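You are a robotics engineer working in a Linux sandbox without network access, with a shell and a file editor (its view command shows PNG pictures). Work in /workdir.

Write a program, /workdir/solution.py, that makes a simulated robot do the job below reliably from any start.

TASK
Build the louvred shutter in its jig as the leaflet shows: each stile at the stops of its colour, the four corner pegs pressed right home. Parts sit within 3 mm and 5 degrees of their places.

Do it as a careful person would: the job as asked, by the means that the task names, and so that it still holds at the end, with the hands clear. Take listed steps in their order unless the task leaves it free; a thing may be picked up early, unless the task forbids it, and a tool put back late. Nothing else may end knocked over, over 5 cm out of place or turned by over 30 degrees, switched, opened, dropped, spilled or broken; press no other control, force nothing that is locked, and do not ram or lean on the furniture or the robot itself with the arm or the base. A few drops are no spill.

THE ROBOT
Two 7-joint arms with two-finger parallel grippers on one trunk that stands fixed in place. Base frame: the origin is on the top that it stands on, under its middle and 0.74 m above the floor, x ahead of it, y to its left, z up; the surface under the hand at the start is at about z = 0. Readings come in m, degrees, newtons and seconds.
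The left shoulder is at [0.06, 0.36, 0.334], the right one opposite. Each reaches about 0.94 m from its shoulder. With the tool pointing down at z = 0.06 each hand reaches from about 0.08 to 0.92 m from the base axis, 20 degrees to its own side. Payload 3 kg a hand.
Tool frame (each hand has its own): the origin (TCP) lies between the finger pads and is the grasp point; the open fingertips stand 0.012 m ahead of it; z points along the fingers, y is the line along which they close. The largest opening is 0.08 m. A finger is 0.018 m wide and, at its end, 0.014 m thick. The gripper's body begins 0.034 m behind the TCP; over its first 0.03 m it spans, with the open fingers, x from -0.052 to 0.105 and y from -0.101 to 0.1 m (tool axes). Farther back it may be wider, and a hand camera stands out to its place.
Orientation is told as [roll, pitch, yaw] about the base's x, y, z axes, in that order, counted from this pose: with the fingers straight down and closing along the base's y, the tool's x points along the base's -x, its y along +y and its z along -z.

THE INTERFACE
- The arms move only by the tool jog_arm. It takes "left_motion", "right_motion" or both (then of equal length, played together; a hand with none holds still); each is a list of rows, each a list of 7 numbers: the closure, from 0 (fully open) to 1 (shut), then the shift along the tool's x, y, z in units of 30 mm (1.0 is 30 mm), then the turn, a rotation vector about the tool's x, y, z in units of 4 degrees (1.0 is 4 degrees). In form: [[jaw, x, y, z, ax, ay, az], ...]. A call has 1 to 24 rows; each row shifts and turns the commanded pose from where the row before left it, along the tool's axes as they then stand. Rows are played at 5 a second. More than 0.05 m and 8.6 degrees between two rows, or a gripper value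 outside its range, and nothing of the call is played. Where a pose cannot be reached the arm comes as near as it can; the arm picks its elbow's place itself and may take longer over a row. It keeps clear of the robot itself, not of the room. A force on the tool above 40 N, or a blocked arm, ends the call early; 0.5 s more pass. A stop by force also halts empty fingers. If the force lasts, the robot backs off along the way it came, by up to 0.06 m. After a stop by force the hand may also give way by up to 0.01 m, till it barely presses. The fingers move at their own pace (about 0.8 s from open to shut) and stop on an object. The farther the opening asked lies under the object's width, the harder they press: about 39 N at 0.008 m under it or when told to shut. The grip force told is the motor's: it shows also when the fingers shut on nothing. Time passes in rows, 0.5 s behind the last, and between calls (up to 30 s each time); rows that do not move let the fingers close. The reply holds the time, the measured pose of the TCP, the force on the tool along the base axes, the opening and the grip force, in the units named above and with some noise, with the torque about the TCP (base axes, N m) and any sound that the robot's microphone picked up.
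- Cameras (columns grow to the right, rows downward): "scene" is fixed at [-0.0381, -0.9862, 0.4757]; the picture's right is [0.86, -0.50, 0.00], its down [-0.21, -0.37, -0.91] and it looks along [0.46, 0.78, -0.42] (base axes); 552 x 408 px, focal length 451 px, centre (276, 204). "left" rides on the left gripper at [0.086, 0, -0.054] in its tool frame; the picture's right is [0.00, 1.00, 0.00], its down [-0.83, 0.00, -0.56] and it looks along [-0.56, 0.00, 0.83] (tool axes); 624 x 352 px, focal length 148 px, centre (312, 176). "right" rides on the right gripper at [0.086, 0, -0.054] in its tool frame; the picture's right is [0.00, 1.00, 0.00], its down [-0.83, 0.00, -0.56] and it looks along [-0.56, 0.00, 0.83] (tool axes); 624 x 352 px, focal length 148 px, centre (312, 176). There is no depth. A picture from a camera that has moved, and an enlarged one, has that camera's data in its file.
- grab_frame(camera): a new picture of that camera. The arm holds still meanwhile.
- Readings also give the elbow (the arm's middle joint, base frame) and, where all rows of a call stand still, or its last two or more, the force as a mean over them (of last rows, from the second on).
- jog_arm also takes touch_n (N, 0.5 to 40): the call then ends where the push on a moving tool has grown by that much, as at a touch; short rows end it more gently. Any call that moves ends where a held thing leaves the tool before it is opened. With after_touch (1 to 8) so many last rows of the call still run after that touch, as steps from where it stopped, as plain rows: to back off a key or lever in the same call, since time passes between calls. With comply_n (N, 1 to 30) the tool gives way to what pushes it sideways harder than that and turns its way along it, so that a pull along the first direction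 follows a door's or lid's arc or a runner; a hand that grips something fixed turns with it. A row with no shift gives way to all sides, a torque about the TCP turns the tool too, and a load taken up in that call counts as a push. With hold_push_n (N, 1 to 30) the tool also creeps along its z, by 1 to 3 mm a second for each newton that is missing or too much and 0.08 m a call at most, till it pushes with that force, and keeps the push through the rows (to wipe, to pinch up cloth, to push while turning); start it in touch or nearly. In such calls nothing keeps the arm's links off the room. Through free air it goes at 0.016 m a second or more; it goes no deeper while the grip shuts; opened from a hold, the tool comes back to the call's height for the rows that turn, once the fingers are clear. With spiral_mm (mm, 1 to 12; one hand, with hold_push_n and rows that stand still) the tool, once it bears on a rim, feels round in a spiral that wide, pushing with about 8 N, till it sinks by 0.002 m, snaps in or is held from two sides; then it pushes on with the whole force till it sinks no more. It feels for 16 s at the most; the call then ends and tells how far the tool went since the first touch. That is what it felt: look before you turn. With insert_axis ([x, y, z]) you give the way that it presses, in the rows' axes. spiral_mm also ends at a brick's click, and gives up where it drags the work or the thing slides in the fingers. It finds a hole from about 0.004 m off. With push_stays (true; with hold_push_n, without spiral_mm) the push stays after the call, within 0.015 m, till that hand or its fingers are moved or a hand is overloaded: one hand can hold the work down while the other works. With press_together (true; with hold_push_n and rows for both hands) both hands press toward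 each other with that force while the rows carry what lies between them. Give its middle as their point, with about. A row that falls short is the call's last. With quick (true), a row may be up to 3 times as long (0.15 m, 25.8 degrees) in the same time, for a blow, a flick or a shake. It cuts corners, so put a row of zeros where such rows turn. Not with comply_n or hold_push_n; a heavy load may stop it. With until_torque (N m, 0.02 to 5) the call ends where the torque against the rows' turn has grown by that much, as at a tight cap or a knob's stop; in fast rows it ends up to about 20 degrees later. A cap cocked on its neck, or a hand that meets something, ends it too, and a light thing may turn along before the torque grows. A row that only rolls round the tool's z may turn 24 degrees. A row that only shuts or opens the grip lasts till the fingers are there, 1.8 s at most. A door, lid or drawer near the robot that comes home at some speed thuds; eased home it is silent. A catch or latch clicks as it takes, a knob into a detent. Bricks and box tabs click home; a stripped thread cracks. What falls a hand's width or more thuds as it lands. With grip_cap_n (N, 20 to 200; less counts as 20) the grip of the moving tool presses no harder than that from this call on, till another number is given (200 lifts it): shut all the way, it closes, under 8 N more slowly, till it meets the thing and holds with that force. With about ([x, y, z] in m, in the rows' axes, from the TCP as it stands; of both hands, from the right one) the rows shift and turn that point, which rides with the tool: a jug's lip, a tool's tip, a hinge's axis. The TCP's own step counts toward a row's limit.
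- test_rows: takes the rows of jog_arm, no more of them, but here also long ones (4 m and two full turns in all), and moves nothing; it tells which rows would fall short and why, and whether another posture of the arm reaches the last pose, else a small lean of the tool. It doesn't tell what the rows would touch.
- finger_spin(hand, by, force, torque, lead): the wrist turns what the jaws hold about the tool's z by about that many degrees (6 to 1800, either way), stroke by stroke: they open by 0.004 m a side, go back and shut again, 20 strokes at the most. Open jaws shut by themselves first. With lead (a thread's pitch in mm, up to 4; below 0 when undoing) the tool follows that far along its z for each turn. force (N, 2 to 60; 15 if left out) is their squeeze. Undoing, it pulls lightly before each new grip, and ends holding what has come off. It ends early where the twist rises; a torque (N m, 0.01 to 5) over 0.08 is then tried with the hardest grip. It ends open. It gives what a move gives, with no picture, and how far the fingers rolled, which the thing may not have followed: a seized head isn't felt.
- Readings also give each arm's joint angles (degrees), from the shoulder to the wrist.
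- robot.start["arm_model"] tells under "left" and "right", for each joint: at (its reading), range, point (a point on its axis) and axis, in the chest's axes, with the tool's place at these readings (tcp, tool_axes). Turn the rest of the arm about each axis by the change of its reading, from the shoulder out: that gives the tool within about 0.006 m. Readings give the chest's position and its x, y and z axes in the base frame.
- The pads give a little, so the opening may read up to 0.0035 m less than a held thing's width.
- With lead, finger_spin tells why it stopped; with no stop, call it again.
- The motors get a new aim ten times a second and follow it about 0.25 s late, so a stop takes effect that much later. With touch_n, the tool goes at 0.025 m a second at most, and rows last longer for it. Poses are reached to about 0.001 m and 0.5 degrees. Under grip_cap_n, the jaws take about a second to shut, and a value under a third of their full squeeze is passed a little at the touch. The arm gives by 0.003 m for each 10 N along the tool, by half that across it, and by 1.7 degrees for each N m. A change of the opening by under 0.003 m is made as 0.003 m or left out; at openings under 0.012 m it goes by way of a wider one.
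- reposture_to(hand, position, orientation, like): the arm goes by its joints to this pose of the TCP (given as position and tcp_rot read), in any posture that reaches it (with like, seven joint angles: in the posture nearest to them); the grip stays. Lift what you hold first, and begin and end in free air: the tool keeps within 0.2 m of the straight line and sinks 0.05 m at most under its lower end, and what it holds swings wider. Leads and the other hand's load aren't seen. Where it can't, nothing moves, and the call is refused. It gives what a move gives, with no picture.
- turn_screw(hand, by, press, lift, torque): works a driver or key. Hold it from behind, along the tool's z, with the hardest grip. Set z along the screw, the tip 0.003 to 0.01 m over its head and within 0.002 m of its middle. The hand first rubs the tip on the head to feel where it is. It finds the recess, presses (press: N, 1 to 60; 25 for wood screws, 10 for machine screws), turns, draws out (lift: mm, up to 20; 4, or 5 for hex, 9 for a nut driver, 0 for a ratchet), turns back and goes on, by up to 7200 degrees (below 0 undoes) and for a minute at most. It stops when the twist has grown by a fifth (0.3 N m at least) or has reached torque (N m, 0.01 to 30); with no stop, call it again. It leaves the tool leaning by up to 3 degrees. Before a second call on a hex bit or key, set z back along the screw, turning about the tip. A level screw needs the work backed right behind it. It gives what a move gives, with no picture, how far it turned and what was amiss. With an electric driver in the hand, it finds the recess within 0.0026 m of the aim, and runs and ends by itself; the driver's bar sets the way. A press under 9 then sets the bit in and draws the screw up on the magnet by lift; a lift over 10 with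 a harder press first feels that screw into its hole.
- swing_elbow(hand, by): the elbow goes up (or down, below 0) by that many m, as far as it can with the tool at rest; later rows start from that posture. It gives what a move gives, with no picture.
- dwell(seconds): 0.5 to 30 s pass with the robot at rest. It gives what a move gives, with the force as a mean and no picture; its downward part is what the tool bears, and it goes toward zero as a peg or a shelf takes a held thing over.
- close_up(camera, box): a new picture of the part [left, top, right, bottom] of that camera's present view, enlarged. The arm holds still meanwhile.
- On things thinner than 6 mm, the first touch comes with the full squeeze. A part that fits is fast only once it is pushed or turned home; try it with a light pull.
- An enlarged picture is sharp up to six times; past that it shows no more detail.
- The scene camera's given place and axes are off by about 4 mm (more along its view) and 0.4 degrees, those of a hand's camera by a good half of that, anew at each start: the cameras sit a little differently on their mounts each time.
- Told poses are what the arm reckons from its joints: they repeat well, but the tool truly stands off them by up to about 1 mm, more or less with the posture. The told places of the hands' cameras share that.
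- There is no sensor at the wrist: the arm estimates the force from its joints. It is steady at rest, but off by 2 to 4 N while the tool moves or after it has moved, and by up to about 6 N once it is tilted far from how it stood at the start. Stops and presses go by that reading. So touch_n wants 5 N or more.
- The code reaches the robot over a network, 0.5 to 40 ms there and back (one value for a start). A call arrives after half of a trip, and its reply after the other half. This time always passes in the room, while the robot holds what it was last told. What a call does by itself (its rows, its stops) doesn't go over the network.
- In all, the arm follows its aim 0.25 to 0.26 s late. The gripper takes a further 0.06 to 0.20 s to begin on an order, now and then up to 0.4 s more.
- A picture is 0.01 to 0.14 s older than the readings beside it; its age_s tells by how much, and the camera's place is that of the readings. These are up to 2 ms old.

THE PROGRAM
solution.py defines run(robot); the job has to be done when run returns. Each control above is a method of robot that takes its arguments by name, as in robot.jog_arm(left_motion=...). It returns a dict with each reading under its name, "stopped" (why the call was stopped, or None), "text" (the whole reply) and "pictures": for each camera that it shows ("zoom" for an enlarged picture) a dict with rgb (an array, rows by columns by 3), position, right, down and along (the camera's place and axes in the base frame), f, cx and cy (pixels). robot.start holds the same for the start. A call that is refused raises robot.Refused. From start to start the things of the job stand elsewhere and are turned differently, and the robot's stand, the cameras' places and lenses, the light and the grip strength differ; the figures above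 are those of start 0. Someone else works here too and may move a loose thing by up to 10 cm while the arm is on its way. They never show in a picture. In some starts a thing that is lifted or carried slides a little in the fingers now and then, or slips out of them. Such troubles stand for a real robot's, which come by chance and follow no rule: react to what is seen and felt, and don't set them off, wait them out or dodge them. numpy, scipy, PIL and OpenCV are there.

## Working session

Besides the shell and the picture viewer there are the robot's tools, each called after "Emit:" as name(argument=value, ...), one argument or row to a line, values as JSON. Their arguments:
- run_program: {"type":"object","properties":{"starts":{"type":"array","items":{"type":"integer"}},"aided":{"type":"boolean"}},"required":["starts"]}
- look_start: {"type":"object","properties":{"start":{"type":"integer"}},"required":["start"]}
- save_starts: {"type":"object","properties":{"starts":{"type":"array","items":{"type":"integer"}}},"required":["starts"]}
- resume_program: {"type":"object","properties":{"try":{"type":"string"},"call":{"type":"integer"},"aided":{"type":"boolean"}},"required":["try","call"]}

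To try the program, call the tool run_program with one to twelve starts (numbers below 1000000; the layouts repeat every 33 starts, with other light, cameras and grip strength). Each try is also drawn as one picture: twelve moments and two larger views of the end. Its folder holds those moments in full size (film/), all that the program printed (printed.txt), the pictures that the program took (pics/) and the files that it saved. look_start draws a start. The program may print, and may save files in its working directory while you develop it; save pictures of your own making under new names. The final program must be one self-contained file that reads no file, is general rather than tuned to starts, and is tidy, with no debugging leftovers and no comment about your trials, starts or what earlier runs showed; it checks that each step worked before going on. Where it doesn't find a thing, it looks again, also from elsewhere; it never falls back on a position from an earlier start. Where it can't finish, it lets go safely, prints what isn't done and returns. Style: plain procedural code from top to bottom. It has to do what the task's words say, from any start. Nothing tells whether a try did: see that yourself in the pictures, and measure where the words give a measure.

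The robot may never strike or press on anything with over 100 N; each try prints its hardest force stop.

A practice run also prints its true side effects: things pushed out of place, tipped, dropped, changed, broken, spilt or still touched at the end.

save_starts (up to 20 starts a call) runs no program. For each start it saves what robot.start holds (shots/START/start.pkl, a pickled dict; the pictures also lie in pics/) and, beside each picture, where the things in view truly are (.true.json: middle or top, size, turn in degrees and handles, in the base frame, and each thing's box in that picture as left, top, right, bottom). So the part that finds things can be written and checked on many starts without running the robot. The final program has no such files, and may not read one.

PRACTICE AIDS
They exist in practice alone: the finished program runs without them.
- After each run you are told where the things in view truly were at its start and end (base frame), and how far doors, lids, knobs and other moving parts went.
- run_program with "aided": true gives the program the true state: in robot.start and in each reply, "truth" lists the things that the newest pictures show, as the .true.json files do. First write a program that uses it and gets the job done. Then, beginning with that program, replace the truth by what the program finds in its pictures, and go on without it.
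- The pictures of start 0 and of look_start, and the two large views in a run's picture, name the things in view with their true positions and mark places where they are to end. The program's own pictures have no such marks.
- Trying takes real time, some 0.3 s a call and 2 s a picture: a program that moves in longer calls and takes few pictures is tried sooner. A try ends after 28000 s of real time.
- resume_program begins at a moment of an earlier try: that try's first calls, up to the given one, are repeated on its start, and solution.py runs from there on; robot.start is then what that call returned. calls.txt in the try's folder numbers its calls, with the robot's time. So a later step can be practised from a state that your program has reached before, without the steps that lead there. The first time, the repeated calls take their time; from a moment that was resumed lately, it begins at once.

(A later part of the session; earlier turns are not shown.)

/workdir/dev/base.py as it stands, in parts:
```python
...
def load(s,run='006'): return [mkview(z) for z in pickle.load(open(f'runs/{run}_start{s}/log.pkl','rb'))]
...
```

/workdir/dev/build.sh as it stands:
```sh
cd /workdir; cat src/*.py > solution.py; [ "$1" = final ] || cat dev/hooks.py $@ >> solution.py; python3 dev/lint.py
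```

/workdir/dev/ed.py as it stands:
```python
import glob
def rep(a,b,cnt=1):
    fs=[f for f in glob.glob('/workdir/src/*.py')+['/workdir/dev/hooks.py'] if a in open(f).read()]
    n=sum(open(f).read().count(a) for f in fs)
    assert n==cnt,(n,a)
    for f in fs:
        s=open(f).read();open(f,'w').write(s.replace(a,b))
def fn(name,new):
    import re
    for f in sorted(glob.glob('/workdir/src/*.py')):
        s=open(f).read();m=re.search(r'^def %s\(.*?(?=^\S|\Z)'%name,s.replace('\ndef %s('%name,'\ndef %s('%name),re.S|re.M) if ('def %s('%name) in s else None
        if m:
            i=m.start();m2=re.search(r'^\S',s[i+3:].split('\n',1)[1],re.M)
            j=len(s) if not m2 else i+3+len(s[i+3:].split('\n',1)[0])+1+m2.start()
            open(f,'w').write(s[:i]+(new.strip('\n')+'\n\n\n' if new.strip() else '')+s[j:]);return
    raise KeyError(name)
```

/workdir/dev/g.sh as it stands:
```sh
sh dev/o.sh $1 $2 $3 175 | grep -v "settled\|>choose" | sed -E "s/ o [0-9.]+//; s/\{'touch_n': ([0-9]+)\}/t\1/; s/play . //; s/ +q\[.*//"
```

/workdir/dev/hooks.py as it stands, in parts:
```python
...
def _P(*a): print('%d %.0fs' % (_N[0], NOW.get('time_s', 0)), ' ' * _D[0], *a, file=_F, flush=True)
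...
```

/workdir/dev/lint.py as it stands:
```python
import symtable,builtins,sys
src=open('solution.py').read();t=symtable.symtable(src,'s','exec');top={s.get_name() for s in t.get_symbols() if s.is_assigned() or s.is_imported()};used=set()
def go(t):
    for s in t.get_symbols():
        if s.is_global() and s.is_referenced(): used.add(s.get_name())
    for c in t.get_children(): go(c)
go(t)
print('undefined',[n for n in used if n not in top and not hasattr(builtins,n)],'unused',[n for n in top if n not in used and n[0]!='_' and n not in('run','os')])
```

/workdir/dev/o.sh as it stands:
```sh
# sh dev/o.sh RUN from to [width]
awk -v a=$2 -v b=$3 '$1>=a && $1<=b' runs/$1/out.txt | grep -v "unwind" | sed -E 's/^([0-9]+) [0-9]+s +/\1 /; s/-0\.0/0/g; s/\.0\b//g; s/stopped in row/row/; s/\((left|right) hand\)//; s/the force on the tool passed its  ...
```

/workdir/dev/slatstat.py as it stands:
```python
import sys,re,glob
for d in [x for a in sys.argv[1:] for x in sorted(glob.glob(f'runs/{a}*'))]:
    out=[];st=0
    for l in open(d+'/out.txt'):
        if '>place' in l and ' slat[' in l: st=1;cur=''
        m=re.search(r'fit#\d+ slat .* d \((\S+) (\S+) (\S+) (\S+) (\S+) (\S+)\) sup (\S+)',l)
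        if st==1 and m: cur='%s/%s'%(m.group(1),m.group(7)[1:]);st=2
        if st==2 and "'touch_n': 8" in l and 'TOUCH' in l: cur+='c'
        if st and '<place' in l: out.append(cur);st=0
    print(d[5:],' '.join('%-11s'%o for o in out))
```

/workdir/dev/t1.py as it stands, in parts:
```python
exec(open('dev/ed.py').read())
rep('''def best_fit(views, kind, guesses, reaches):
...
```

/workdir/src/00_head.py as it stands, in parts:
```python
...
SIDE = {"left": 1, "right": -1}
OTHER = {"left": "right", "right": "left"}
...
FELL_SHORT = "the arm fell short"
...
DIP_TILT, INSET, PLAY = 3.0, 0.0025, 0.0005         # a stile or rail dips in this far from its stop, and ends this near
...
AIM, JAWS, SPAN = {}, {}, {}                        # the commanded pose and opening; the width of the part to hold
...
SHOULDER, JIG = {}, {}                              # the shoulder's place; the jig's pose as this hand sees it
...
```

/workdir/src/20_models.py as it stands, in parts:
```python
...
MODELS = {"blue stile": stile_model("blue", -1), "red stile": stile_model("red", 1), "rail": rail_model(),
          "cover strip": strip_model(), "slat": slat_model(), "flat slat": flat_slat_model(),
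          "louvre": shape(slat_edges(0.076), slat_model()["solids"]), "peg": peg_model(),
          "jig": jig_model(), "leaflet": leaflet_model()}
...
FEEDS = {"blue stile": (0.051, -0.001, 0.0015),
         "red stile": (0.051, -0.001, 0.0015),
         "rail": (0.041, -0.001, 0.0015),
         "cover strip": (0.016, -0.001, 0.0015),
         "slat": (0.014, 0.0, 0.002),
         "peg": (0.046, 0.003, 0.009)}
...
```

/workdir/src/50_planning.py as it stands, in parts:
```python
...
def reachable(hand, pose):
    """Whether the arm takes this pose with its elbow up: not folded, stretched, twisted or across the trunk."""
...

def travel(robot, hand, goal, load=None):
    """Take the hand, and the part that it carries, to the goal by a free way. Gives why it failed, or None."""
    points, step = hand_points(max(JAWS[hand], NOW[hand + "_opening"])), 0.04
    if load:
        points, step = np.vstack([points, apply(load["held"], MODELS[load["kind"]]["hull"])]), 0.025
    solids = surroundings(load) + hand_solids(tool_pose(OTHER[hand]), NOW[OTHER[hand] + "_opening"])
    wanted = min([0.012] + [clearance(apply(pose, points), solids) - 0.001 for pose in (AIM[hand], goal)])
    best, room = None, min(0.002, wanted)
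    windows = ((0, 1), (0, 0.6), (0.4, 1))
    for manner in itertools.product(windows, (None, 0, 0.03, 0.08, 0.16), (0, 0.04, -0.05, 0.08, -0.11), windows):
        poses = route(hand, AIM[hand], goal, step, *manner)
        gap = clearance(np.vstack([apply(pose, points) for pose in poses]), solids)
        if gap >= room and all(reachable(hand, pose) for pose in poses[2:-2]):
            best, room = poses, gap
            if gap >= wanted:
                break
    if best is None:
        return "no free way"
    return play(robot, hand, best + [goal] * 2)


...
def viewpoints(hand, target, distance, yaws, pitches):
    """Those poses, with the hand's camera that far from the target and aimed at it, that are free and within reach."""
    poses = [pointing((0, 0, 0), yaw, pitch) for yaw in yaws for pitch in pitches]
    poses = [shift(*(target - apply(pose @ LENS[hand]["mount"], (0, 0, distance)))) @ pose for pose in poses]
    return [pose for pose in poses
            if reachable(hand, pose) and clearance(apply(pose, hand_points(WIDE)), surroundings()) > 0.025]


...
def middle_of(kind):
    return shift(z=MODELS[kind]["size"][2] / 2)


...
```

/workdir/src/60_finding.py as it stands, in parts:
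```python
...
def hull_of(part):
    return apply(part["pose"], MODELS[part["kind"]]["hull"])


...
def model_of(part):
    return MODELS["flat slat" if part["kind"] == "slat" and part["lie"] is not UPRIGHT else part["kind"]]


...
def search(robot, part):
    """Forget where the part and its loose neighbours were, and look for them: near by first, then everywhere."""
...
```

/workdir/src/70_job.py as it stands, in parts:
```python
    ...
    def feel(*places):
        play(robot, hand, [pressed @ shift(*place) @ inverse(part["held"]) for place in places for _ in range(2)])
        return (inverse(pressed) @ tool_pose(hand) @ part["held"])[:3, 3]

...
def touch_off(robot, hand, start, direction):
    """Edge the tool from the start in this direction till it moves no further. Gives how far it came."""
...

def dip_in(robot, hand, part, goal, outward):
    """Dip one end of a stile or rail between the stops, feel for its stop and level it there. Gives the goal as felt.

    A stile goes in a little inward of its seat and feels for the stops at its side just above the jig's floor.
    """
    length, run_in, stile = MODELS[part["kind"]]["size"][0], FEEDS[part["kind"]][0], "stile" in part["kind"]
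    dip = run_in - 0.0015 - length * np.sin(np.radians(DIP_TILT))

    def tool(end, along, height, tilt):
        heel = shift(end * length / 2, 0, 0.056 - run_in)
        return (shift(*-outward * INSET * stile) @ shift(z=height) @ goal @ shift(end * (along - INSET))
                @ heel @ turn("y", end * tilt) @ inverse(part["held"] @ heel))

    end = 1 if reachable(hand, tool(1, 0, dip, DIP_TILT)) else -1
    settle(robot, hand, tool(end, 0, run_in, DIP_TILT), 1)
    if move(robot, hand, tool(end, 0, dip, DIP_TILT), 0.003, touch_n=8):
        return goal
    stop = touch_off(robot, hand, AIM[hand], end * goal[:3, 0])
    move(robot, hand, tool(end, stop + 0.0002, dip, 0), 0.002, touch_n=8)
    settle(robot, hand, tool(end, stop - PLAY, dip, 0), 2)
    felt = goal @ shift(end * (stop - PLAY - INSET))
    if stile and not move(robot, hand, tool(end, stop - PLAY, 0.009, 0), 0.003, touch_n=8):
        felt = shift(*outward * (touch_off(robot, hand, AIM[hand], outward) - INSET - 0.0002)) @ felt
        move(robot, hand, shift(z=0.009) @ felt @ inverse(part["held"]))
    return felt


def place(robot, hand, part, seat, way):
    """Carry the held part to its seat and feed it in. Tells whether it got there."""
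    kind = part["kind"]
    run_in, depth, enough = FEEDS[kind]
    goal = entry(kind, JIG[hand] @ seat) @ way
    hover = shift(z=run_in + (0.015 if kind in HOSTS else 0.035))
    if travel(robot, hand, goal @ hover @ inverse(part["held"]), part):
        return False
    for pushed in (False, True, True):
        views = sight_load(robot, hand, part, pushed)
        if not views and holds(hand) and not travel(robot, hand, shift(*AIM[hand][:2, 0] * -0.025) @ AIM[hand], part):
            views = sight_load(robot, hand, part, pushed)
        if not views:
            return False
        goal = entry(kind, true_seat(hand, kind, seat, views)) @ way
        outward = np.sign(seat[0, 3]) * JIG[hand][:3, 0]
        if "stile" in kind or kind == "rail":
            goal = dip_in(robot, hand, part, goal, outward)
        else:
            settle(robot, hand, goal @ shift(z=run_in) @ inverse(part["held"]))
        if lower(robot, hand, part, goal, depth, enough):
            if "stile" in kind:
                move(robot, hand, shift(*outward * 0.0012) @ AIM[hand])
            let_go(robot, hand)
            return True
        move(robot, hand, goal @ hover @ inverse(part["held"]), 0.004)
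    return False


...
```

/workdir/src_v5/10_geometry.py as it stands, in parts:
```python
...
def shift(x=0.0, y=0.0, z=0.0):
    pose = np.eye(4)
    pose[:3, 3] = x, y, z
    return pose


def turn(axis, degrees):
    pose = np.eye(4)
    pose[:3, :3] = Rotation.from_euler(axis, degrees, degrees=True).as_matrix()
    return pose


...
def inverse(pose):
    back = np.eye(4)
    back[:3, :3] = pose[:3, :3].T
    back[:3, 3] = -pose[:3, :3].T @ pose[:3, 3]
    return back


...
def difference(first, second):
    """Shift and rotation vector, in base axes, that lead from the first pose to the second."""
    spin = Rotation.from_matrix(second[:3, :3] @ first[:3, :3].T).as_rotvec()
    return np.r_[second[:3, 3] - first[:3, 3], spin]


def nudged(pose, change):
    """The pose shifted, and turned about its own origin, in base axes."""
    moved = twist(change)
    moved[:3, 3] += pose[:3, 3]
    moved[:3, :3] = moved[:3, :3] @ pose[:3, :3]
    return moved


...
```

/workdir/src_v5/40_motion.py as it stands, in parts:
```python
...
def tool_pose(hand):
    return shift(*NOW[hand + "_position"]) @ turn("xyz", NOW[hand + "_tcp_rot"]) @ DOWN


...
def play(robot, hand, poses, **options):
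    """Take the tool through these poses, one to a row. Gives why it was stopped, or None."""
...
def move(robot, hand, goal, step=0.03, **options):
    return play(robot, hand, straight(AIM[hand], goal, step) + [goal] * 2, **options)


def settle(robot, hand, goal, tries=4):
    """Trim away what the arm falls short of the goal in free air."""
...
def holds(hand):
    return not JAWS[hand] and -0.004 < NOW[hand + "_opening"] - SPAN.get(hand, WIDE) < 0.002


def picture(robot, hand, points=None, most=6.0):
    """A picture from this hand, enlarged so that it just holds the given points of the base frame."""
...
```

```bash
cd /workdir && sh dev/g.sh 030_start37 125 160 | cut -c1-150; for d in runs/029*; do echo $d $(grep " JIG " $d/out.txt | sed -E 's/^[0-9]+ [0-9]+s +JIG//'); done; for d in runs/029*; do echo $d $(grep ">place.*rail" $d/out.txt | awk '{print $4}'); done
```

```text
126 6 [337.3 178.4 66.7 0.1 -0.6 179.7] err (0 1.8 0.7 0.3 0 0) F [-4.4, -1.8, -0.4]   
129 9 [337.3 180.5 53 0.1 -0.6 179.7] err (-0.2 -0.1 11.5 -0.1 0.1 0.1) F [-1.8, -2.8, -2.6] t8 row 4 : TOUCH 
130 6 [335.3 180.5 63 0.1 -0.6 179.7] err (1.7 -0.1 0.8 0 0 0.1) F [0.3, -9.6, 2.5]   
132 6 [337 178.4 63 0.1 -0.6 179.7] err (0.1 2 0.7 0.1 0 0.1) F [-2.7, -5.3, 1.4]   
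135 8 [337 180.5 53 0.1 -0.6 179.7] err (0.2 -0.1 10.8 -0.1 0.1 0) F [-3.6, -4.3, -0.8] t8 row 2 : TOUCH 
136 6 [335 180.5 62.3 0.1 -0.6 179.7] err (2.2 -0.1 0 0.1 -0.2 0) F [-0.7, -6.9, 2.4]   
138 6 [337.3 178.5 62.3 0.1 -0.6 179.7] err (-0.1 1.9 0.1 0.1 -0.1 0.1) F [-2.9, -5.6, 0.3]   
141 8 [337.3 180.4 53 0.1 -0.6 179.7] err (-0.3 0 8.3 0.1 -0.1 0.1) F [-2.4, -4.1, -0.6] t8 row 3 : TOUCH 
142 6 [335.3 180.5 59.8 0.1 -0.6 179.7] err (1.7 -0.1 1.2 0.1 -0.1 0.1) F [-0.1, -8, 2.5]   
144 6 [337.1 178.4 59.8 0.1 -0.6 179.7] err (0.1 2 0.6 0.1 -0.1 0.1) F [-5, -3.7, 2]   
147 7 [337.2 180.5 53 0.1 -0.6 179.7] err (-0.4 -0.1 4.5 -0.1 -0.2 0.1) F [-3.6, -6, 2.1] t8 row 5 : TOUCH 
148 6 [335.2 180.5 56 0.1 -0.6 179.7] err (1.9 0 -0.3 0 0.1 0.1) F [-2.1, -11.7, 3.7]   
150 6 [337 178.5 56 0.1 -0.6 179.7] err (0.2 1.8 -0.7 0.4 0.1 0) F [-3.5, -4.4, 1.8]   
153 6 [337 180.6 53 0.1 -0.6 179.7] err (0.1 -0.5 0.4 0 0 0.1) F [-6.3, -12.7, 7.6] t8  
154 4 [337 180.6 53 0.1 -0.6 179.7] err (0.1 -0.4 0.4 0.1 0 0.1) F [-0.5, -1.3, 3.1]   
155 10 [337.4 180.7 93 0.1 -0.6 179.7] err (1.7 2.3 -0.6 0.4 -0.2 -0.4) F [0, 1.3, 0.2]   
155 <place True
155 >sits  right rail[336.8 180.4 13.3 0.1 0 -0.4] [0 150 12 0 0 0]
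157 29 [376.1 180.8 142.6 0 34 0] err (1.3 1.4 -0.5 0.6 -0.2 -0.1) F [0.2, -0.1, -0.6]
159 fit#11 rail [158, 159] [336.4 180.6 13 -0.5 -0.3 -0.4] d (-0.4 -0.2 -0.3 -0.6 -0.2 0) sup 0.99
159 <sits True
159 <install True
160 29 [420 -520 320 0 15 0] err (31.6 36.7 -19.3 0.6 1.4 -0.2) F [0.1, 0.4, 0.6]  the arm fell short
160 TRAVELFAIL the arm fell short [420 -520 320 0 15 0]
160 JIG left [335.1 30.2 -0.4 0.1 0 0] [-0.1 0.8 -3.4 0.1 0 -0.1]
160 JIG right [335.9 30.4 1.1 0.1 0 -0.4] [1.7 0.5 -0.9 0.1 -0.4 0]
160 END cpu 27
runs/029_start33 left [335.2 29.2 -0.2 -0.1 -0.0 0.0] [0.4 -1.8 1.1 -0.0 -0.1 -0.1] right [335.1 29.5 0.0 -0.1 -0.0 0.0] [1.3 -0.5 0.1 0.1 -0.1 0.0]
runs/029_start34 left [335.1 29.7 -0.2 -0.1 -0.1 0.1] [-1.1 -0.0 1.8 -0.1 0.1 -0.1] right [335.1 29.8 0.6 -0.0 -0.1 0.3] [-2.6 0.1 0.3 -0.1 0.2 -0.2]
runs/029_start35 left [335.1 30.4 -0.4 0.0 -0.0 0.1] [-2.1 -3.3 -0.0 0.2 0.1 0.0] right [335.1 30.6 -0.1 0.1 -0.0 0.0] [1.5 0.3 -1.3 0.1 0.1 -0.1]
runs/029_start36 left [335.7 29.9 0.2 0.0 -0.1 0.0] [-0.5 -0.5 1.3 0.2 0.0 0.1] right [335.3 31.2 0.7 0.0 -0.1 -0.0] [0.9 -0.2 3.2 -0.0 -0.2 -0.1]
runs/029_start37 left [335.1 30.2 -0.4 0.1 -0.0 0.0] [-0.1 0.8 -3.4 0.1 0.0 -0.1] right [335.9 30.4 1.1 0.1 -0.0 -0.4] [1.7 0.5 -0.9 0.1 -0.4 0.0]
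runs/029_start38 left [335.5 30.3 -0.4 0.1 -0.1 -0.1] [-1.6 -0.2 -2.2 -0.0 -0.2 0.2] right [335.1 29.9 -0.6 -0.0 -0.0 0.1] [-0.0 0.6 1.7 -0.1 0.1 -0.1]
runs/029_start39 left [335.2 30.1 -0.1 -0.0 -0.0 0.0] [-1.7 -1.4 -4.7 -0.0 0.3 0.0] right [334.4 30.0 -0.4 0.0 0.0 -0.0] [1.4 -1.2 1.5 0.0 0.1 -0.1]
runs/029_start40 left [334.7 30.3 0.3 0.0 0.1 0.1] [2.0 -2.4 0.4 0.0 0.1 -0.2] right [335.4 29.2 0.1 0.0 0.0 -0.1] [-0.3 1.6 0.1 -0.2 -0.0 -0.1]
runs/029_start41 left [335.1 29.8 -0.2 0.0 -0.0 -0.4] [-0.1 -0.6 3.9 -0.1 0.1 0.1] right [335.1 29.5 0.5 -0.0 -0.0 -0.0] [-0.1 0.0 2.8 -0.1 0.2 -0.2]
runs/029_start42 left [335.0 29.9 -0.5 -0.1 -0.0 0.1] [2.3 1.1 3.7 -0.0 0.1 -0.2] right [335.2 30.9 -0.0 0.1 -0.0 0.2] [0.9 -1.5 -2.2 -0.2 0.2 -0.1]
runs/029_start43 left [335.2 30.0 -0.2 0.1 -0.0 -0.3] [0.5 -2.9 -2.7 0.0 -0.0 0.3] right [335.5 31.2 -0.2 0.1 -0.1 -0.3] [1.8 -1.3 -0.4 -0.1 -0.1 0.2]
runs/029_start44 left [334.7 30.6 -0.2 0.1 0.0 -0.2] [1.3 0.5 3.0 -0.1 0.0 0.3] right [335.1 30.3 -0.1 0.0 -0.0 0.0] [0.3 -0.7 2.0 0.0 0.2 0.1]
runs/029_start33 right right
runs/029_start34 right right
runs/029_start35 right right
runs/029_start36 right right
runs/029_start37
runs/029_start38 right right
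runs/029_start39 right right
runs/029_start40 right right
runs/029_start41 right right
runs/029_start42 right right
runs/029_start43 right right
runs/029_start44 right right
```

```bash
cd /workdir && sh dev/g.sh 029_start43 160 278 | cut -c1-140 | grep -v "^[0-9]* 6 \["
```

```text
160 fit#34 red stile [159, 160] [237.5 30.3 11.7 0 0 -90.3] d (-0.3 -0.3 -0.1 -0.1 0 0) sup 0.94
160 <sits True
160 <install True
160 >install  2
160 <choose_grip <right,[0 0 40 0 0 0],[0 0 0 0 0 180]>
160 >pick  right rail[487.8 -280.3 -0.5 0 0 89.5] [0 0 40 0 0 0]
161 19 [420 520 320 0 15 0] err (-1 1.1 -1.9 -0.1 0.1 0.1) F [0, -0.6, 2.2]
162 16 [487.8 -280.3 74.5 0 0 89.5] err (0.4 0.7 0.6 0 0 0) F [-0.3, 0.3, -0.1]
164 fit#35 rail [163, 164] [486.9 -280.9 -0.6 0 -0.1 89.4] d (-0.9 -0.6 -0.1 0.1 0 0) sup 0.91
165 7 [486.9 -281 60.4 0 0 89.4] err (0.8 0.5 0.9 0 0 0.1) F [0.2, 1, -0.1] t12  
169 9 [486.9 -281 39.4 0 0 89.4] err (-0.4 0 0.1 0 0 0.1) F [-0.8, 2.1, -1.7] t12  
170 4 [486.9 -281 39.4 0 0 89.4] err (-0.4 0 0.1 0 0 0.1) F [-0.7, 2.3, -1.8]   
171 11 [486.9 -281 90 0 0 89.4] err (0.5 0.1 0 0 0 0.1) F [-0.4, 0.4, -4]   
171 <pick True
171 >place  right rail[487.4 -280.9 49.9 0 0 89.4] [0 150 12 0 0 0] [0 0 0 0 0 180]
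173 29 [336.3 180.9 128.2 -0.1 0.1 179.7] err (0.8 0.5 0.4 0.3 -0.3 -0.3) F [0.1, 0.2, -2.3]
175 fit#36 rail [174, 175] [338 181.5 88.3 -0.4 0.6 179.1] d (0.6 -0.1 -0.3 0 -0.2 -0.3) sup 0.86
175 >dip_in  right rail[338 181.5 88.3 -0.4 0.6 179.1] [336.4 181.5 12.2 -0.1 0.1 179.7] [ 0. -0.  0.]
176 7 [336.8 181.5 99.5 -0.1 2.9 180] err (0.9 0.3 0.4 0 0 -0.1) F [1, -0.7, -1.3]   
178 9 [336.8 181.5 85.9 -0.1 2.9 180] err (0.7 -0.2 0 0 0 0.1) F [-0.9, -0.5, -2.6] t8  
178 >touch_off  right [336.8 181.5 85.9 -0.1 2.9 180] [-1.  0. -0.]
179 3 [333.8 181.6 85.9 -0.1 2.9 180] err (0.8 0 0.2 -0.1 0 0.2) F [-0.3, -2.1, -2.2]   
180 3 [333.1 181.6 85.9 -0.1 2.9 180] err (1.1 0 -0.2 -0.1 0.1 0.3) F [0.1, -2.8, -1.4]   
181 3 [332.4 181.6 85.9 -0.1 2.9 180] err (1.3 -0.2 0.2 -0.1 0 0.3) F [0.1, -3.1, -2.3]   
182 3 [331.7 181.6 85.9 -0.1 2.9 180] err (1.2 0 0.1 -0.1 -0.1 0.2) F [0.7, -2.6, -2.7]   
183 3 [331 181.6 85.9 -0.1 2.9 180] err (1.9 0 0.2 -0.1 -0.1 0.2) F [0.6, -2.8, -2.6]   
183 <touch_off 0.0039
184 8 [334.2 181.6 80 -0.1 -0.1 -180] err (-0.7 -0.3 2.7 -0.1 -0.7 0.1) F [0.2, -2.3, -2.4] t8 row 6 : TOUCH 
187 <dip_in [335.4 181.5 12.2 -0.1 0.1 179.7]
188 14 [334.9 181.6 51.5 -0.1 -0.1 -180] err (0 -0.5 25.1 0 0.1 0) F [-0.1, -3.9, -2.7] t8 row 4 : TOUCH 
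194 12 [335 181.1 51.5 -0.1 -0.1 -180] err (0 -0.1 20.9 0.3 -0.1 0) F [-1, -4, -1.4] t8 row 4 : TOUCH 
200 11 [334.8 181.2 51.5 -0.1 -0.1 -180] err (0.5 -0.1 16.5 0.1 -0.1 0) F [-3.3, -2.5, -3.1] t8 row 4 : TOUCH 
206 9 [335.4 181.2 51.5 -0.1 -0.1 -180] err (0.2 0 10.5 0.1 -0.1 0) F [0, -5.1, -2.8] t8 row 4 : TOUCH 
212 7 [335.5 181.2 51.5 -0.1 -0.1 -180] err (0.1 -0.2 6.9 -0.1 0 0) F [0.3, -5.1, -2.3] t8 row 4 : TOUCH 
225 22 [334.8 181.4 128.5 -0.1 -0.1 -180] err (0.9 1.9 -0.8 0 0 0) F [-1.1, 0.2, -2.7]
227 fit#37 rail [226, 227] [336 183.2 87.5 -0.1 2.6 179.7] d (-0.3 0 0.1 -0.1 -2.5 0.1) sup 0.82
227 >dip_in  right rail[336 183.2 87.5 -0.1 2.6 179.7] [336.4 181.5 12.2 -0.1 0.1 179.7] [ 0. -0.  0.]
228 7 [338.9 181.5 99.4 -0.2 0.4 179.9] err (1.4 1.3 -1.1 0.4 0.2 0.1) F [0.5, -0.7, -2.5]   
230 9 [338.9 181.5 85.9 -0.2 0.4 179.9] err (0.1 0 1.2 0 0.4 0.2) F [0.8, -3.7, -0.3] t8  
230 >touch_off  right [338.9 181.5 85.9 -0.2 0.4 179.9] [-1.  0. -0.]
231 3 [335.9 181.5 85.9 -0.2 0.4 179.9] err (-0.3 0 0.6 0 0.3 0.2) F [0.1, -2.9, -1]   
232 3 [335.2 181.5 85.9 -0.2 0.4 179.9] err (0.3 -0.1 0.7 0 0.3 0.2) F [1.7, -3.5, -0.5]   
233 3 [334.5 181.5 85.9 -0.2 0.4 179.9] err (1 -0.1 0.7 0 0.3 0.2) F [1.8, -3.5, -0.5]   
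234 3 [333.8 181.5 85.9 -0.2 0.4 179.9] err (1.6 -0.3 1.1 0 0.1 0.1) F [4.6, -2.6, -1.3]   
234 <touch_off 0.0035
235 8 [336.7 181.5 79.8 -0.2 -2.6 179.9] err (-1.5 0.1 4.9 -0.1 -1.2 -0.2) F [1.7, -1.8, -2.5] t8 row 5 : TOUCH 
238 <dip_in [335.9 181.5 12.2 -0.1 0.1 179.7]
239 14 [337.4 181.5 51.4 -0.2 -2.6 179.9] err (0.6 -0.4 19.5 -0.1 -0.2 0.1) F [1, -3.5, -3.5] t8 row 7 : TOUCH 
245 11 [338.1 181.2 51.4 -0.2 -2.6 179.9] err (-0.2 0 19 -0.1 -0.2 0.1) F [1.1, -3.6, -1.5] t8 row 3 : TOUCH 
251 10 [338 181.4 51.4 -0.2 -2.6 179.9] err (-0.3 -0.2 18.9 0 -0.1 0.1) F [1, -3, -1.2] t8 row 4 : TOUCH 
252 19 [337.3 181.4 128.4 -0.2 -2.6 179.9] err (-0.1 0.8 0.3 0.5 0 -0.2) F [0.5, 0.4, -3.1]
254 fit#38 rail [253, 254] [334 182.6 88.4 -0.6 -3.1 179.3] d (-1.7 0.1 -0.1 0 3.2 -0.1) sup 0.93
254 >dip_in  right rail[334 182.6 88.4 -0.6 -3.1 179.3] [336.4 181.5 12.2 -0.1 0.1 179.7] [ 0. -0.  0.]
255 7 [338.3 181.4 99.7 -0.2 3.6 -179.9] err (-0.2 1.1 0.2 0.5 0.3 -0.4) F [-0.8, 1.1, -2.7]   
257 9 [338.3 181.4 86.1 -0.2 3.6 -179.9] err (-0.2 0 -0.1 0 0 0) F [0.3, -0.1, -2.7] t8  
257 >touch_off  right [338.3 181.4 86.1 -0.2 3.6 -179.9] [-1.  0. -0.]
258 3 [335.3 181.4 86.1 -0.2 3.6 -179.9] err (0.3 0.2 0.2 0 0 0.1) F [0.5, -0.2, -2.8]   
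259 3 [334.6 181.4 86.1 -0.2 3.6 -179.9] err (0 0.2 -0.4 0 0 0.1) F [0.3, -0.3, -2.6]   
260 3 [333.9 181.4 86.1 -0.2 3.6 -179.9] err (0.5 0.3 -0.1 -0.1 -0.1 0.1) F [2.4, -1.4, -2.6]   
261 3 [333.2 181.5 86.1 -0.2 3.6 -179.9] err (1.1 -0.1 -0.2 0 -0.1 0) F [3.4, -0.7, -1.7]   
262 3 [332.5 181.5 86.1 -0.2 3.6 -179.9] err (1.8 -0.2 0 0 -0.2 0) F [4.9, -1.5, -1.1]   
262 <touch_off 0.0040
263 8 [335.6 181.5 80.1 -0.2 0.6 -179.9] err (0.3 -0.2 0.1 -0.1 -0.1 -0.1) F [2.8, -2.2, -1.8] t8  
266 <dip_in [335.4 181.5 12.2 -0.1 0.1 179.7]
267 14 [336.3 181.4 51.6 -0.2 0.6 -179.9] err (0.6 -0.4 20.5 -0.1 -0.1 -0.1) F [0, -1.2, -1.8] t8 row 6 : TOUCH 
273 11 [336.3 180.9 51.6 -0.2 0.6 -179.9] err (0 0.1 1.1 0.1 0.4 0) F [-0.1, -3.1, 0.6] t8  
274 4 [336.3 180.9 51.6 -0.2 0.6 -179.9] err (-0.2 0.9 0.2 0.5 0.2 0) F [0.4, -0.5, -0.8]   
275 10 [335.9 180.7 91.6 -0.2 0.6 -179.9] err (-0.3 0.8 0.8 0.5 0.2 0) F [-0.5, -1.1, -1]   
275 <place True
275 >sits  right rail[336.4 181.2 12.2 0.1 -0.1 -0.3] [0 150 12 0 0 0]
277 29 [375.3 181.8 141.3 0 34 0] err (0.3 0.4 0.3 0.3 0.1 0.1) F [0.2, -0.1, -1]
```

```bash
cd /workdir && grep -E "^(49|64|9[0-9]|10[0-9]|15[5-9]|160) " runs/030_start37/out.txt | grep -E "q\[|unwind" | cut -c1-220; for s in 33:162 35:153 38:168 39:165 34:218 35:183 35:219 36:215 39:198 42:223; do sh dev/g.sh 029_start${s%:*} ${s#*:} ${s#*:} | head -1; done
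```

```text
49 316s   play r 52 [438.7 -18.4 198.2 45.0 20.0 -0.0] err (0.6 -0.9 0.8 -0.2 -0.2 0.1) F [-1.2, -0.7, 0.5] o 34.8   q[ 51   7 -20 137  71  53 -15]
64 341s    play r 19 [420.0 -520.0 320.0 0.0 15.0 0.0] err (-1.9 -0.2 1.1 -0.1 -0.1 -0.3) F [-0.4, 0.0, 0.9] o 41.8   q[ 24 -24 -42 137 -20  78  -6]
90 385s    play l 19 [420.0 520.0 320.0 0.0 15.0 0.0] err (0.0 0.1 0.1 0.1 0.1 -0.3) F [-0.6, -1.1, 0.5] o 79.9   q[ -9 -18 -11 137  -9  75 -17]
90 385s    >unwind  right
92 389s    <unwind None [  0. -15.  -0. 155.  -0.  56.  -0.]
93 393s    play r 16 [449.5 -334.4 75.9 0.0 0.0 87.5] err (0.4 0.0 -0.5 -0.2 -0.1 -0.1) F [-1.6, -0.9, 1.3] o 51.8   q[  1   8   2 157  -2  14 -82]
104 414s    play r 36 [337.0 180.3 129.5 0.1 -0.5 179.8] err (1.1 -0.2 3.3 0.3 0.2 -0.1) F [-0.8, -2.8, -0.2] o 39.7   q[  31   30   33  114  -23   42 -102]
157 486s    play r 29 [376.1 180.8 142.6 0.0 34.0 0.0] err (1.3 1.4 -0.5 0.6 -0.2 -0.1) F [0.2, -0.1, -0.6] o 79.9   q[45 39  9 90 22 73 42]
159 486s  >unwind  right
159 486s  <unwind None [45. 39.  9. 90. 22. 73. 42.]
160 491s  play r 29 [420.0 -520.0 320.0 0.0 15.0 0.0] err (31.6 36.7 -19.3 0.6 1.4 -0.2) F [0.1, 0.4, 0.6] o 79.9  the arm fell short q[  6 -13 -21 134  -8  74 -10]
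162 8 [237.6 30.4 42.2 0 12.3 -90] err (0.2 0.4 1.2 -0.1 0.1 0.1) F [-0.5, -0.2, -0.4] t8 row 7 : TOUCH 
153 8 [237.8 30.5 41.9 0.2 -0.1 -89.9] err (0.5 0.3 1 0 0.1 0) F [-2.4, -0.3, 5.2] t8 row 7 : TOUCH 
168 8 [237.5 30.5 41.3 0.3 6.5 -90.2] err (0 0.1 1.3 -0.2 -0.1 0.1) F [-0.7, 1.6, -0.4] t8 row 7 : TOUCH 
165 8 [237.8 30.3 42 0.3 0 -90] err (0.4 0.3 1.3 -0.5 0 0) F [-0.6, -0.6, -0.2] t8 row 7 : TOUCH 
218 14 [334.8 -121 52.6 0 -0.2 0] err (0.6 0.6 19.6 0 0.1 0.1) F [-2.1, 5, -2.8] t8 row 6 : TOUCH 
183 14 [335.4 180.6 51.6 -0.3 0.1 179.8] err (0.2 -0.1 15.8 0.1 0 0.1) F [-0.3, -1.9, -3.3] t8 row 8 : TOUCH 
219 14 [335.2 -119.7 51.7 -0.1 -0.2 0.1] err (0.4 0.5 25.7 0 0 0) F [-1, -2.4, -1.6] t8 row 5 : TOUCH 
215 14 [335.3 -119.2 51.8 0.1 -0.1 0.2] err (-0.5 1.1 25.5 0 -0.1 0) F [-0.7, -1, -0.1] t8 row 5 : TOUCH 
198 14 [334.6 180.1 50.2 -0.1 -0.1 -180] err (-0.5 0.1 1.3 0.4 0.1 0) F [-2.6, -0.1, -0.3] t8 row 14 : TOUCH 
223 14 [335.5 -119.7 51 -0.1 -0.3 0.2] err (-0.5 0 0.8 0.2 0 -0.1) F [-0.7, 0.3, -1] t8 row 13 : TOUCH 
```

```bash
cd /workdir && python3 - <<'P'
exec(open('dev/ed.py').read())
fn('dip_in','''
def dip_in(robot, hand, part, goal, outward):
    """Bring a stile or rail between the stops by feel. Gives the goal as felt.

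    One end dips in, a little inward of the seat, and feels for its stop. The part is levelled there and then feels
    for the stops at its side, which also set it square.
    """
    length, run_in = MODELS[part["kind"]]["size"][0], FEEDS[part["kind"]][0]
    dip = run_in - 0.0015 - length * np.sin(np.radians(DIP_TILT))
    low = dip if part["kind"] == "rail" else 0.009

    def tool(end, along, height, tilt):
        heel = shift(end * length / 2, 0, 0.056 - run_in)
        return (shift(*-outward * INSET) @ shift(z=height) @ goal @ shift(end * (along - INSET))
                @ heel @ turn("y", end * tilt) @ inverse(part["held"] @ heel))

    end = 1 if reachable(hand, tool(1, 0, dip, DIP_TILT)) else -1
    settle(robot, hand, tool(end, 0, run_in, DIP_TILT), 1)
    if move(robot, hand, tool(end, 0, dip, DIP_TILT), 0.003, touch_n=8):
        return goal
    stop = touch_off(robot, hand, AIM[hand], end * goal[:3, 0])
    move(robot, hand, tool(end, stop + 0.0002, dip, 0), 0.002, touch_n=8)
    settle(robot, hand, tool(end, stop - PLAY, dip, 0), 2)
    felt = goal @ shift(end * (stop - PLAY - INSET))
    if not move(robot, hand, tool(end, stop - PLAY, low, 0), 0.003, touch_n=8):
        stop = touch_off(robot, hand, AIM[hand], outward)
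        felt = nudged(felt, np.r_[outward * (stop - INSET - 0.0003), 0, 0, difference(AIM[hand], tool_pose(hand))[5]])
        move(robot, hand, shift(z=low) @ felt @ inverse(part["held"]))
    return felt
''')
rep('''        outward = np.sign(seat[0, 3]) * JIG[hand][:3, 0]
''','''        outward = JIG[hand][:3, :2] @ np.sign(seat[:2, 3])
''')
rep('''def travel(robot, hand, goal, load=None):''','''def travel(robot, hand, goal, load=None, tries=2):''')
rep('''    return play(robot, hand, best + [goal] * 2)
''','''    stopped = play(robot, hand, best + [goal] * 2)
    return travel(robot, hand, goal, load, tries - 1) if stopped == FELL_SHORT and tries > 1 else stopped
''')
P
cat > dev/side.py <<'P'

# ==== experiment: side pictures of held slats
_sight_load = sight_load
def sight_load(robot, hand, part, pushed=False):
    if model_of(part) is MODELS['slat'] and holds(hand):
        other = OTHER[hand]; part['pose'] = tool_pose(hand) @ part['held']
        poses = viewpoints(other, (part['pose'] @ middle_of('slat'))[:3, 3], 0.36, [-90 * SIDE[other]], (-24, -12, 0))
        _P('SIDE poses', len(poses))
        if poses and not travel(robot, other, poses[0]):
            v = picture(robot, other, np.vstack([hull_of(part) + m for m in (-0.02, 0.02)])); _P('SIDEVIEW', v['id'])
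    return _sight_load(robot, hand, part, pushed)
_install0 = install
def install(robot, n): return _install0(robot, n) if n < 11 else True
P
sh dev/build.sh dev/side.py
```

```text
undefined [] unused []
```

Emit:
run_program(
  starts=[43,40,35,37],
  aided=true,
)

```text
start 43: the program ran to its end; ended at 691 s after 441 calls; force stops 0; side effects: none; picture: runs/031_start43/film.png
truly, at the start (base frame, m): front shutter stile middle [0.342, 0.354, 0.018], turned 1.0 degrees; cover strip middle [0.397, 0.413, 0.005], turned -1.0 degrees; shutter rail middle [0.487, -0.282, 0.023], turned 0.0 degrees; back shutter stile middle [0.47, 0.279, 0.018], turned 0.0 degrees; cover strip middle [0.278, 0.511, 0.005], turned 13.0 degrees; shutter rail middle [0.391, -0.581, 0.023], turned 105.0 degrees; louvre slat middle [0.29, -0.213, 0.023], turned -90.0 degrees; louvre slat middle [0.29, -0.247, 0.023], turned -90.0 degrees; louvre slat middle [0.29, -0.281, 0.023], turned -90.0 degrees; louvre slat middle [0.29, -0.315, 0.023], turned -90.0 degrees; louvre slat middle [0.29, -0.349, 0.023], turned -90.0 degrees; louvre slat middle [0.29, -0.383, 0.023], turned -90.0 degrees; louvre slat middle [0.29, -0.417, 0.023], turned -90.0 degrees; corner peg middle [0.267, -0.485, 0.034], turned -90.0 degrees; corner peg middle [0.309, -0.485, 0.034], turned -90.0 degrees; corner peg middle [0.351, -0.485, 0.034], turned -90.0 degrees
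truly, at the end (base frame, m): front shutter stile middle [0.238, 0.03, 0.03], turned -90.0 degrees; cover strip middle [0.397, 0.413, 0.005], turned -1.0 degrees; shutter rail middle [0.335, 0.18, 0.035], turned 90.0 degrees; back shutter stile middle [0.432, 0.03, 0.03], turned -90.0 degrees; cover strip middle [0.278, 0.511, 0.005], turned 13.0 degrees; shutter rail middle [0.335, -0.12, 0.035], turned 90.0 degrees; louvre slat middle [0.336, 0.132, 0.032], turned 90.0 degrees; louvre slat middle [0.335, 0.1, 0.032], turned -90.0 degrees; louvre slat middle [0.336, 0.068, 0.032], turned -90.0 degrees; louvre slat middle [0.335, 0.036, 0.032], turned -90.0 degrees; louvre slat middle [0.336, 0.004, 0.032], turned -90.0 degrees; louvre slat middle [0.334, -0.028, 0.032], turned -90.0 degrees; louvre slat middle [0.335, -0.06, 0.032], turned -90.0 degrees; corner peg middle [0.267, -0.485, 0.034], turned -90.0 degrees; corner peg middle [0.309, -0.485, 0.034], turned -90.0 degrees; corner peg middle [0.351, -0.485, 0.034], turned -90.0 degrees
The shutter is built.

start 40: the program ran to its end; ended at 1167 s after 710 calls; force stops 0; side effects: none; picture: runs/031_start40/film.png
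truly, at the start (base frame, m): front shutter stile middle [0.437, 0.349, 0.018], turned 0.0 degrees; cover strip middle [0.351, 0.412, 0.005], turned 0.0 degrees; shutter rail middle [0.454, -0.34, 0.023], turned 3.0 degrees; back shutter stile middle [0.334, 0.264, 0.018], turned 2.0 degrees; cover strip middle [0.284, 0.5, 0.005], turned 1.0 degrees; shutter rail middle [0.595, -0.334, 0.023], turned -29.0 degrees; louvre slat middle [0.29, -0.213, 0.023], turned -90.0 degrees; louvre slat middle [0.29, -0.247, 0.023], turned -90.0 degrees; louvre slat middle [0.29, -0.281, 0.023], turned -90.0 degrees; louvre slat middle [0.29, -0.315, 0.023], turned -90.0 degrees; louvre slat middle [0.29, -0.349, 0.023], turned -90.0 degrees; louvre slat middle [0.29, -0.383, 0.023], turned -90.0 degrees; louvre slat middle [0.29, -0.417, 0.023], turned -90.0 degrees; corner peg middle [0.267, -0.485, 0.034], turned -90.0 degrees; corner peg middle [0.309, -0.485, 0.034], turned -90.0 degrees; corner peg middle [0.351, -0.485, 0.034], turned -90.0 degrees
truly, at the end (base frame, m): front shutter stile middle [0.238, 0.03, 0.03], turned -90.0 degrees; cover strip middle [0.351, 0.412, 0.005], turned 0.0 degrees; shutter rail middle [0.335, 0.18, 0.035], turned 90.0 degrees; back shutter stile middle [0.432, 0.03, 0.03], turned -90.0 degrees; cover strip middle [0.284, 0.5, 0.005], turned 1.0 degrees; shutter rail middle [0.335, -0.12, 0.035], turned -90.0 degrees; louvre slat middle [0.335, 0.132, 0.032], turned -90.0 degrees; louvre slat middle [0.335, 0.1, 0.032], turned -90.0 degrees; louvre slat middle [0.335, 0.068, 0.032], turned -90.0 degrees; louvre slat middle [0.335, 0.036, 0.032], turned -90.0 degrees; louvre slat middle [0.335, 0.004, 0.032], turned 90.0 degrees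; louvre slat middle [0.335, -0.028, 0.032], turned -90.0 degrees; louvre slat middle [0.336, -0.06, 0.032], turned -90.0 degrees; corner peg middle [0.267, -0.485, 0.034], turned -90.0 degrees; corner peg middle [0.309, -0.485, 0.034], turned -90.0 degrees; corner peg middle [0.351, -0.485, 0.034], turned -90.0 degrees
The shutter is built.

start 35: the program ran to its end; ended at 921 s after 574 calls; force stops 0; side effects: none; picture: runs/031_start35/film.png
truly, at the start (base frame, m): front shutter stile middle [0.387, 0.352, 0.018], turned -3.0 degrees; cover strip middle [0.368, 0.427, 0.005], turned 1.0 degrees; shutter rail middle [0.449, -0.308, 0.023], turned -7.0 degrees; back shutter stile middle [0.333, 0.281, 0.018], turned 3.0 degrees; cover strip middle [0.482, 0.565, 0.005], turned -171.0 degrees; shutter rail middle [0.571, -0.347, 0.023], turned -18.0 degrees; louvre slat middle [0.29, -0.213, 0.023], turned -90.0 degrees; louvre slat middle [0.29, -0.247, 0.023], turned -90.0 degrees; louvre slat middle [0.29, -0.281, 0.023], turned -90.0 degrees; louvre slat middle [0.29, -0.315, 0.023], turned -90.0 degrees; louvre slat middle [0.29, -0.349, 0.023], turned -90.0 degrees; louvre slat middle [0.29, -0.383, 0.023], turned -90.0 degrees; louvre slat middle [0.29, -0.417, 0.023], turned -90.0 degrees; corner peg middle [0.267, -0.485, 0.034], turned -90.0 degrees; corner peg middle [0.309, -0.485, 0.034], turned -90.0 degrees; corner peg middle [0.351, -0.485, 0.034], turned -90.0 degrees
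truly, at the end (base frame, m): front shutter stile middle [0.238, 0.031, 0.03], turned -90.0 degrees; cover strip middle [0.368, 0.427, 0.005], turned 1.0 degrees; shutter rail middle [0.335, 0.18, 0.035], turned -90.0 degrees; back shutter stile middle [0.432, 0.03, 0.03], turned -90.0 degrees; cover strip middle [0.482, 0.565, 0.005], turned -171.0 degrees; shutter rail middle [0.335, -0.12, 0.035], turned -90.0 degrees; louvre slat middle [0.336, 0.132, 0.032], turned 90.0 degrees; louvre slat middle [0.335, 0.1, 0.032], turned -90.0 degrees; louvre slat middle [0.335, 0.068, 0.032], turned -90.0 degrees; louvre slat middle [0.335, 0.036, 0.032], turned -90.0 degrees; louvre slat middle [0.335, 0.004, 0.032], turned -90.0 degrees; louvre slat middle [0.335, -0.028, 0.032], turned -90.0 degrees; louvre slat middle [0.336, -0.06, 0.032], turned -90.0 degrees; corner peg middle [0.267, -0.485, 0.034], turned -90.0 degrees; corner peg middle [0.309, -0.485, 0.034], turned -90.0 degrees; corner peg middle [0.351, -0.485, 0.034], turned -90.0 degrees
The shutter is built.

start 37: the program ran to its end; ended at 705 s after 431 calls; force stops 0; side effects: none; picture: runs/031_start37/film.png
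truly, at the start (base frame, m): front shutter stile middle [0.314, 0.344, 0.018], turned 2.0 degrees; cover strip middle [0.339, 0.406, 0.005], turned 1.0 degrees; shutter rail middle [0.448, -0.335, 0.023], turned -2.0 degrees; back shutter stile middle [0.276, 0.262, 0.018], turned -2.0 degrees; cover strip middle [0.414, 0.49, 0.005], turned -173.0 degrees; shutter rail middle [0.351, -0.571, 0.023], turned 112.0 degrees; louvre slat middle [0.29, -0.213, 0.023], turned -90.0 degrees; louvre slat middle [0.29, -0.247, 0.023], turned -90.0 degrees; louvre slat middle [0.29, -0.281, 0.023], turned -90.0 degrees; louvre slat middle [0.29, -0.315, 0.023], turned -90.0 degrees; louvre slat middle [0.29, -0.349, 0.023], turned -90.0 degrees; louvre slat middle [0.29, -0.383, 0.023], turned -90.0 degrees; louvre slat middle [0.29, -0.417, 0.023], turned -90.0 degrees; corner peg middle [0.267, -0.485, 0.034], turned -90.0 degrees; corner peg middle [0.309, -0.485, 0.034], turned -90.0 degrees; corner peg middle [0.351, -0.485, 0.034], turned -90.0 degrees
truly, at the end (base frame, m): front shutter stile middle [0.238, 0.03, 0.03], turned -90.0 degrees; cover strip middle [0.339, 0.406, 0.005], turned 1.0 degrees; shutter rail middle [0.335, 0.18, 0.035], turned 90.0 degrees; back shutter stile middle [0.432, 0.03, 0.03], turned -90.0 degrees; cover strip middle [0.414, 0.49, 0.005], turned -173.0 degrees; shutter rail middle [0.335, -0.12, 0.035], turned 90.0 degrees; louvre slat middle [0.336, 0.132, 0.032], turned -90.0 degrees; louvre slat middle [0.336, 0.1, 0.032], turned -90.0 degrees; louvre slat middle [0.335, 0.068, 0.032], turned -90.0 degrees; louvre slat middle [0.336, 0.036, 0.032], turned -90.0 degrees; louvre slat middle [0.335, 0.004, 0.032], turned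 -90.0 degrees; louvre slat middle [0.335, -0.028, 0.032], turned -90.0 degrees; louvre slat middle [0.335, -0.06, 0.032], turned -90.0 degrees; corner peg middle [0.267, -0.485, 0.034], turned -90.0 degrees; corner peg middle [0.309, -0.485, 0.034], turned -90.0 degrees; corner peg middle [0.351, -0.485, 0.034], turned -90.0 degrees
The shutter is built.
```

```bash
cd /workdir; python3 dev/sum2.py 031; python3 dev/slatstat.py 031; for s in 43 40 35 37; do echo $s $(grep "SIDE" runs/031_start$s/out.txt | awk '{print $NF}'); done; python3 - <<'P'
import pickle
L=pickle.load(open('runs/031_start43/log.pkl','rb'))
import re
i=int(re.search(r'SIDEVIEW (\d+)',open('runs/031_start43/out.txt').read()).group(1))
print([t for t in L['views'][i]['truth'] if 'slat' in str(t)][:2] if isinstance(L['views'][i]['truth'],list) else str(L['views'][i]['truth'])[:800])
P
```

```text
== runs/031_start35
  [2]@154 p DROP@164 placeX@164 f36(380 -301 20 90 -0 93|0.74) f37(380 -302 20 90 -0 93|0.82) p p OK
  [7]@350 pickX@353 f72(266 -314 8 0 -0 -0|0.92) f73(265 -314 8 0 -0 -0|0.80) p OK
  [8]@389 pickX@392 f86(244 -350 8 -0 -5 175|0.96) f87(243 -350 7 0 -5 175|0.62) p OK
  [10]@458 p c@478 c@484 c@490 c@504 c@510 c@516 placeX@526 c@534 f112(292 -314 8 -0 -0 -0|0.96) f113(292 -314 7 0 -0 -0|0.76) p OK
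== runs/031_start37
  [1]@119 p DROP@128 placeX@128 f32(336 172 28 11 -8 -53|0.95) f33(336 172 28 11 -8 -53|0.96) p OK
== runs/031_start40
  [5]@250 p c@270 c@276 c@282 c@288 OK
  [8]@358 p c@381 c@387 c@393 c@404 c@410 c@416 sitsX@447 f96(346 -35 39 91 11 178|1.00) f97(346 -34 39 90 11 178|0.62) p p TF@491:the arm fell short  TF@491:the arm fell short  c@504 TF@519:the arm fell short  TF@519:the arm fell short  placeX@526 TF@528:the arm fell short  TF@528:the arm fell short  f112(351 -83 40 91 11 -172|0.97) f113(353 -83 39 90 11 -172|0.58) p p TF@578:the arm fell short  TF@578:the arm fell short  placeX@585 TF@590:the arm fell short  TF@590:the arm fell short  f123(307 -190 39 82 23 -109|0.94) f124(307 -191 39 90 23 -109|0.75) p p TF@643:the arm fell short  TF@643:the  OK
== runs/031_start43
  [7]@317 pickX@320 f68(291 -314 8 0 0 -0|0.87) f69(290 -314 8 0 0 -0|0.81) p OK
  [9]@384 p c@404 OK
031_start35 -0.6/.94    0.1/.94     -0.2/.98    -0.2/.96    0.4/.94     0.3/.98     1.0/.94cccccc 0.1/.89    
031_start37 0.4/.97     0.0/.98     -0.3/.97    -0.1/.99    -0.3/.96    0.1/.67     0.2/.95    
031_start40 0.4/.75     1.4/.87cccc 0.2/.99     -0.1/.89    0.8/.89cccccc 0.2/.19c    -0.2/.08    -0.2/.80    0.1/.67     -0.4/.94   
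031_start43 0.1/.00     0.8/.94     0.3/.91     -0.3/.97    -0.4/.99    0.1/.75c    0.0/.98    
43 3 248 2 277 2 303 2 348 3 373 3 397 3 429
40 3 236 2 262 2 291 2 317 2 344 3 373 3 396 3 419 3 424 2 3 496 2 3 524 2 3 583 2 3 670 3 695
35 2 283 2 311 2 338 2 378 3 419 3 446 3 471 3 493 3 498 3 519 3 524 3 562
37 3 265 2 290 2 312 2 335 3 363 3 390 3 416
[{'name': 'louvre slat', 'centre': [0.339, 0.109, 0.081], 'size': [0.006, 0.174, 0.03], 'yaw': 89.0, 'tilt': 21, 'foot_top_z': [0.065, 0.096]}, {'name': 'louvre slat', 'centre': [0.29, -0.247, 0.023], 'size': [0.006, 0.174, 0.03], 'yaw': -90.0, 'tilt': 0, 'foot_top_z': [0.008, 0.038]}]
```

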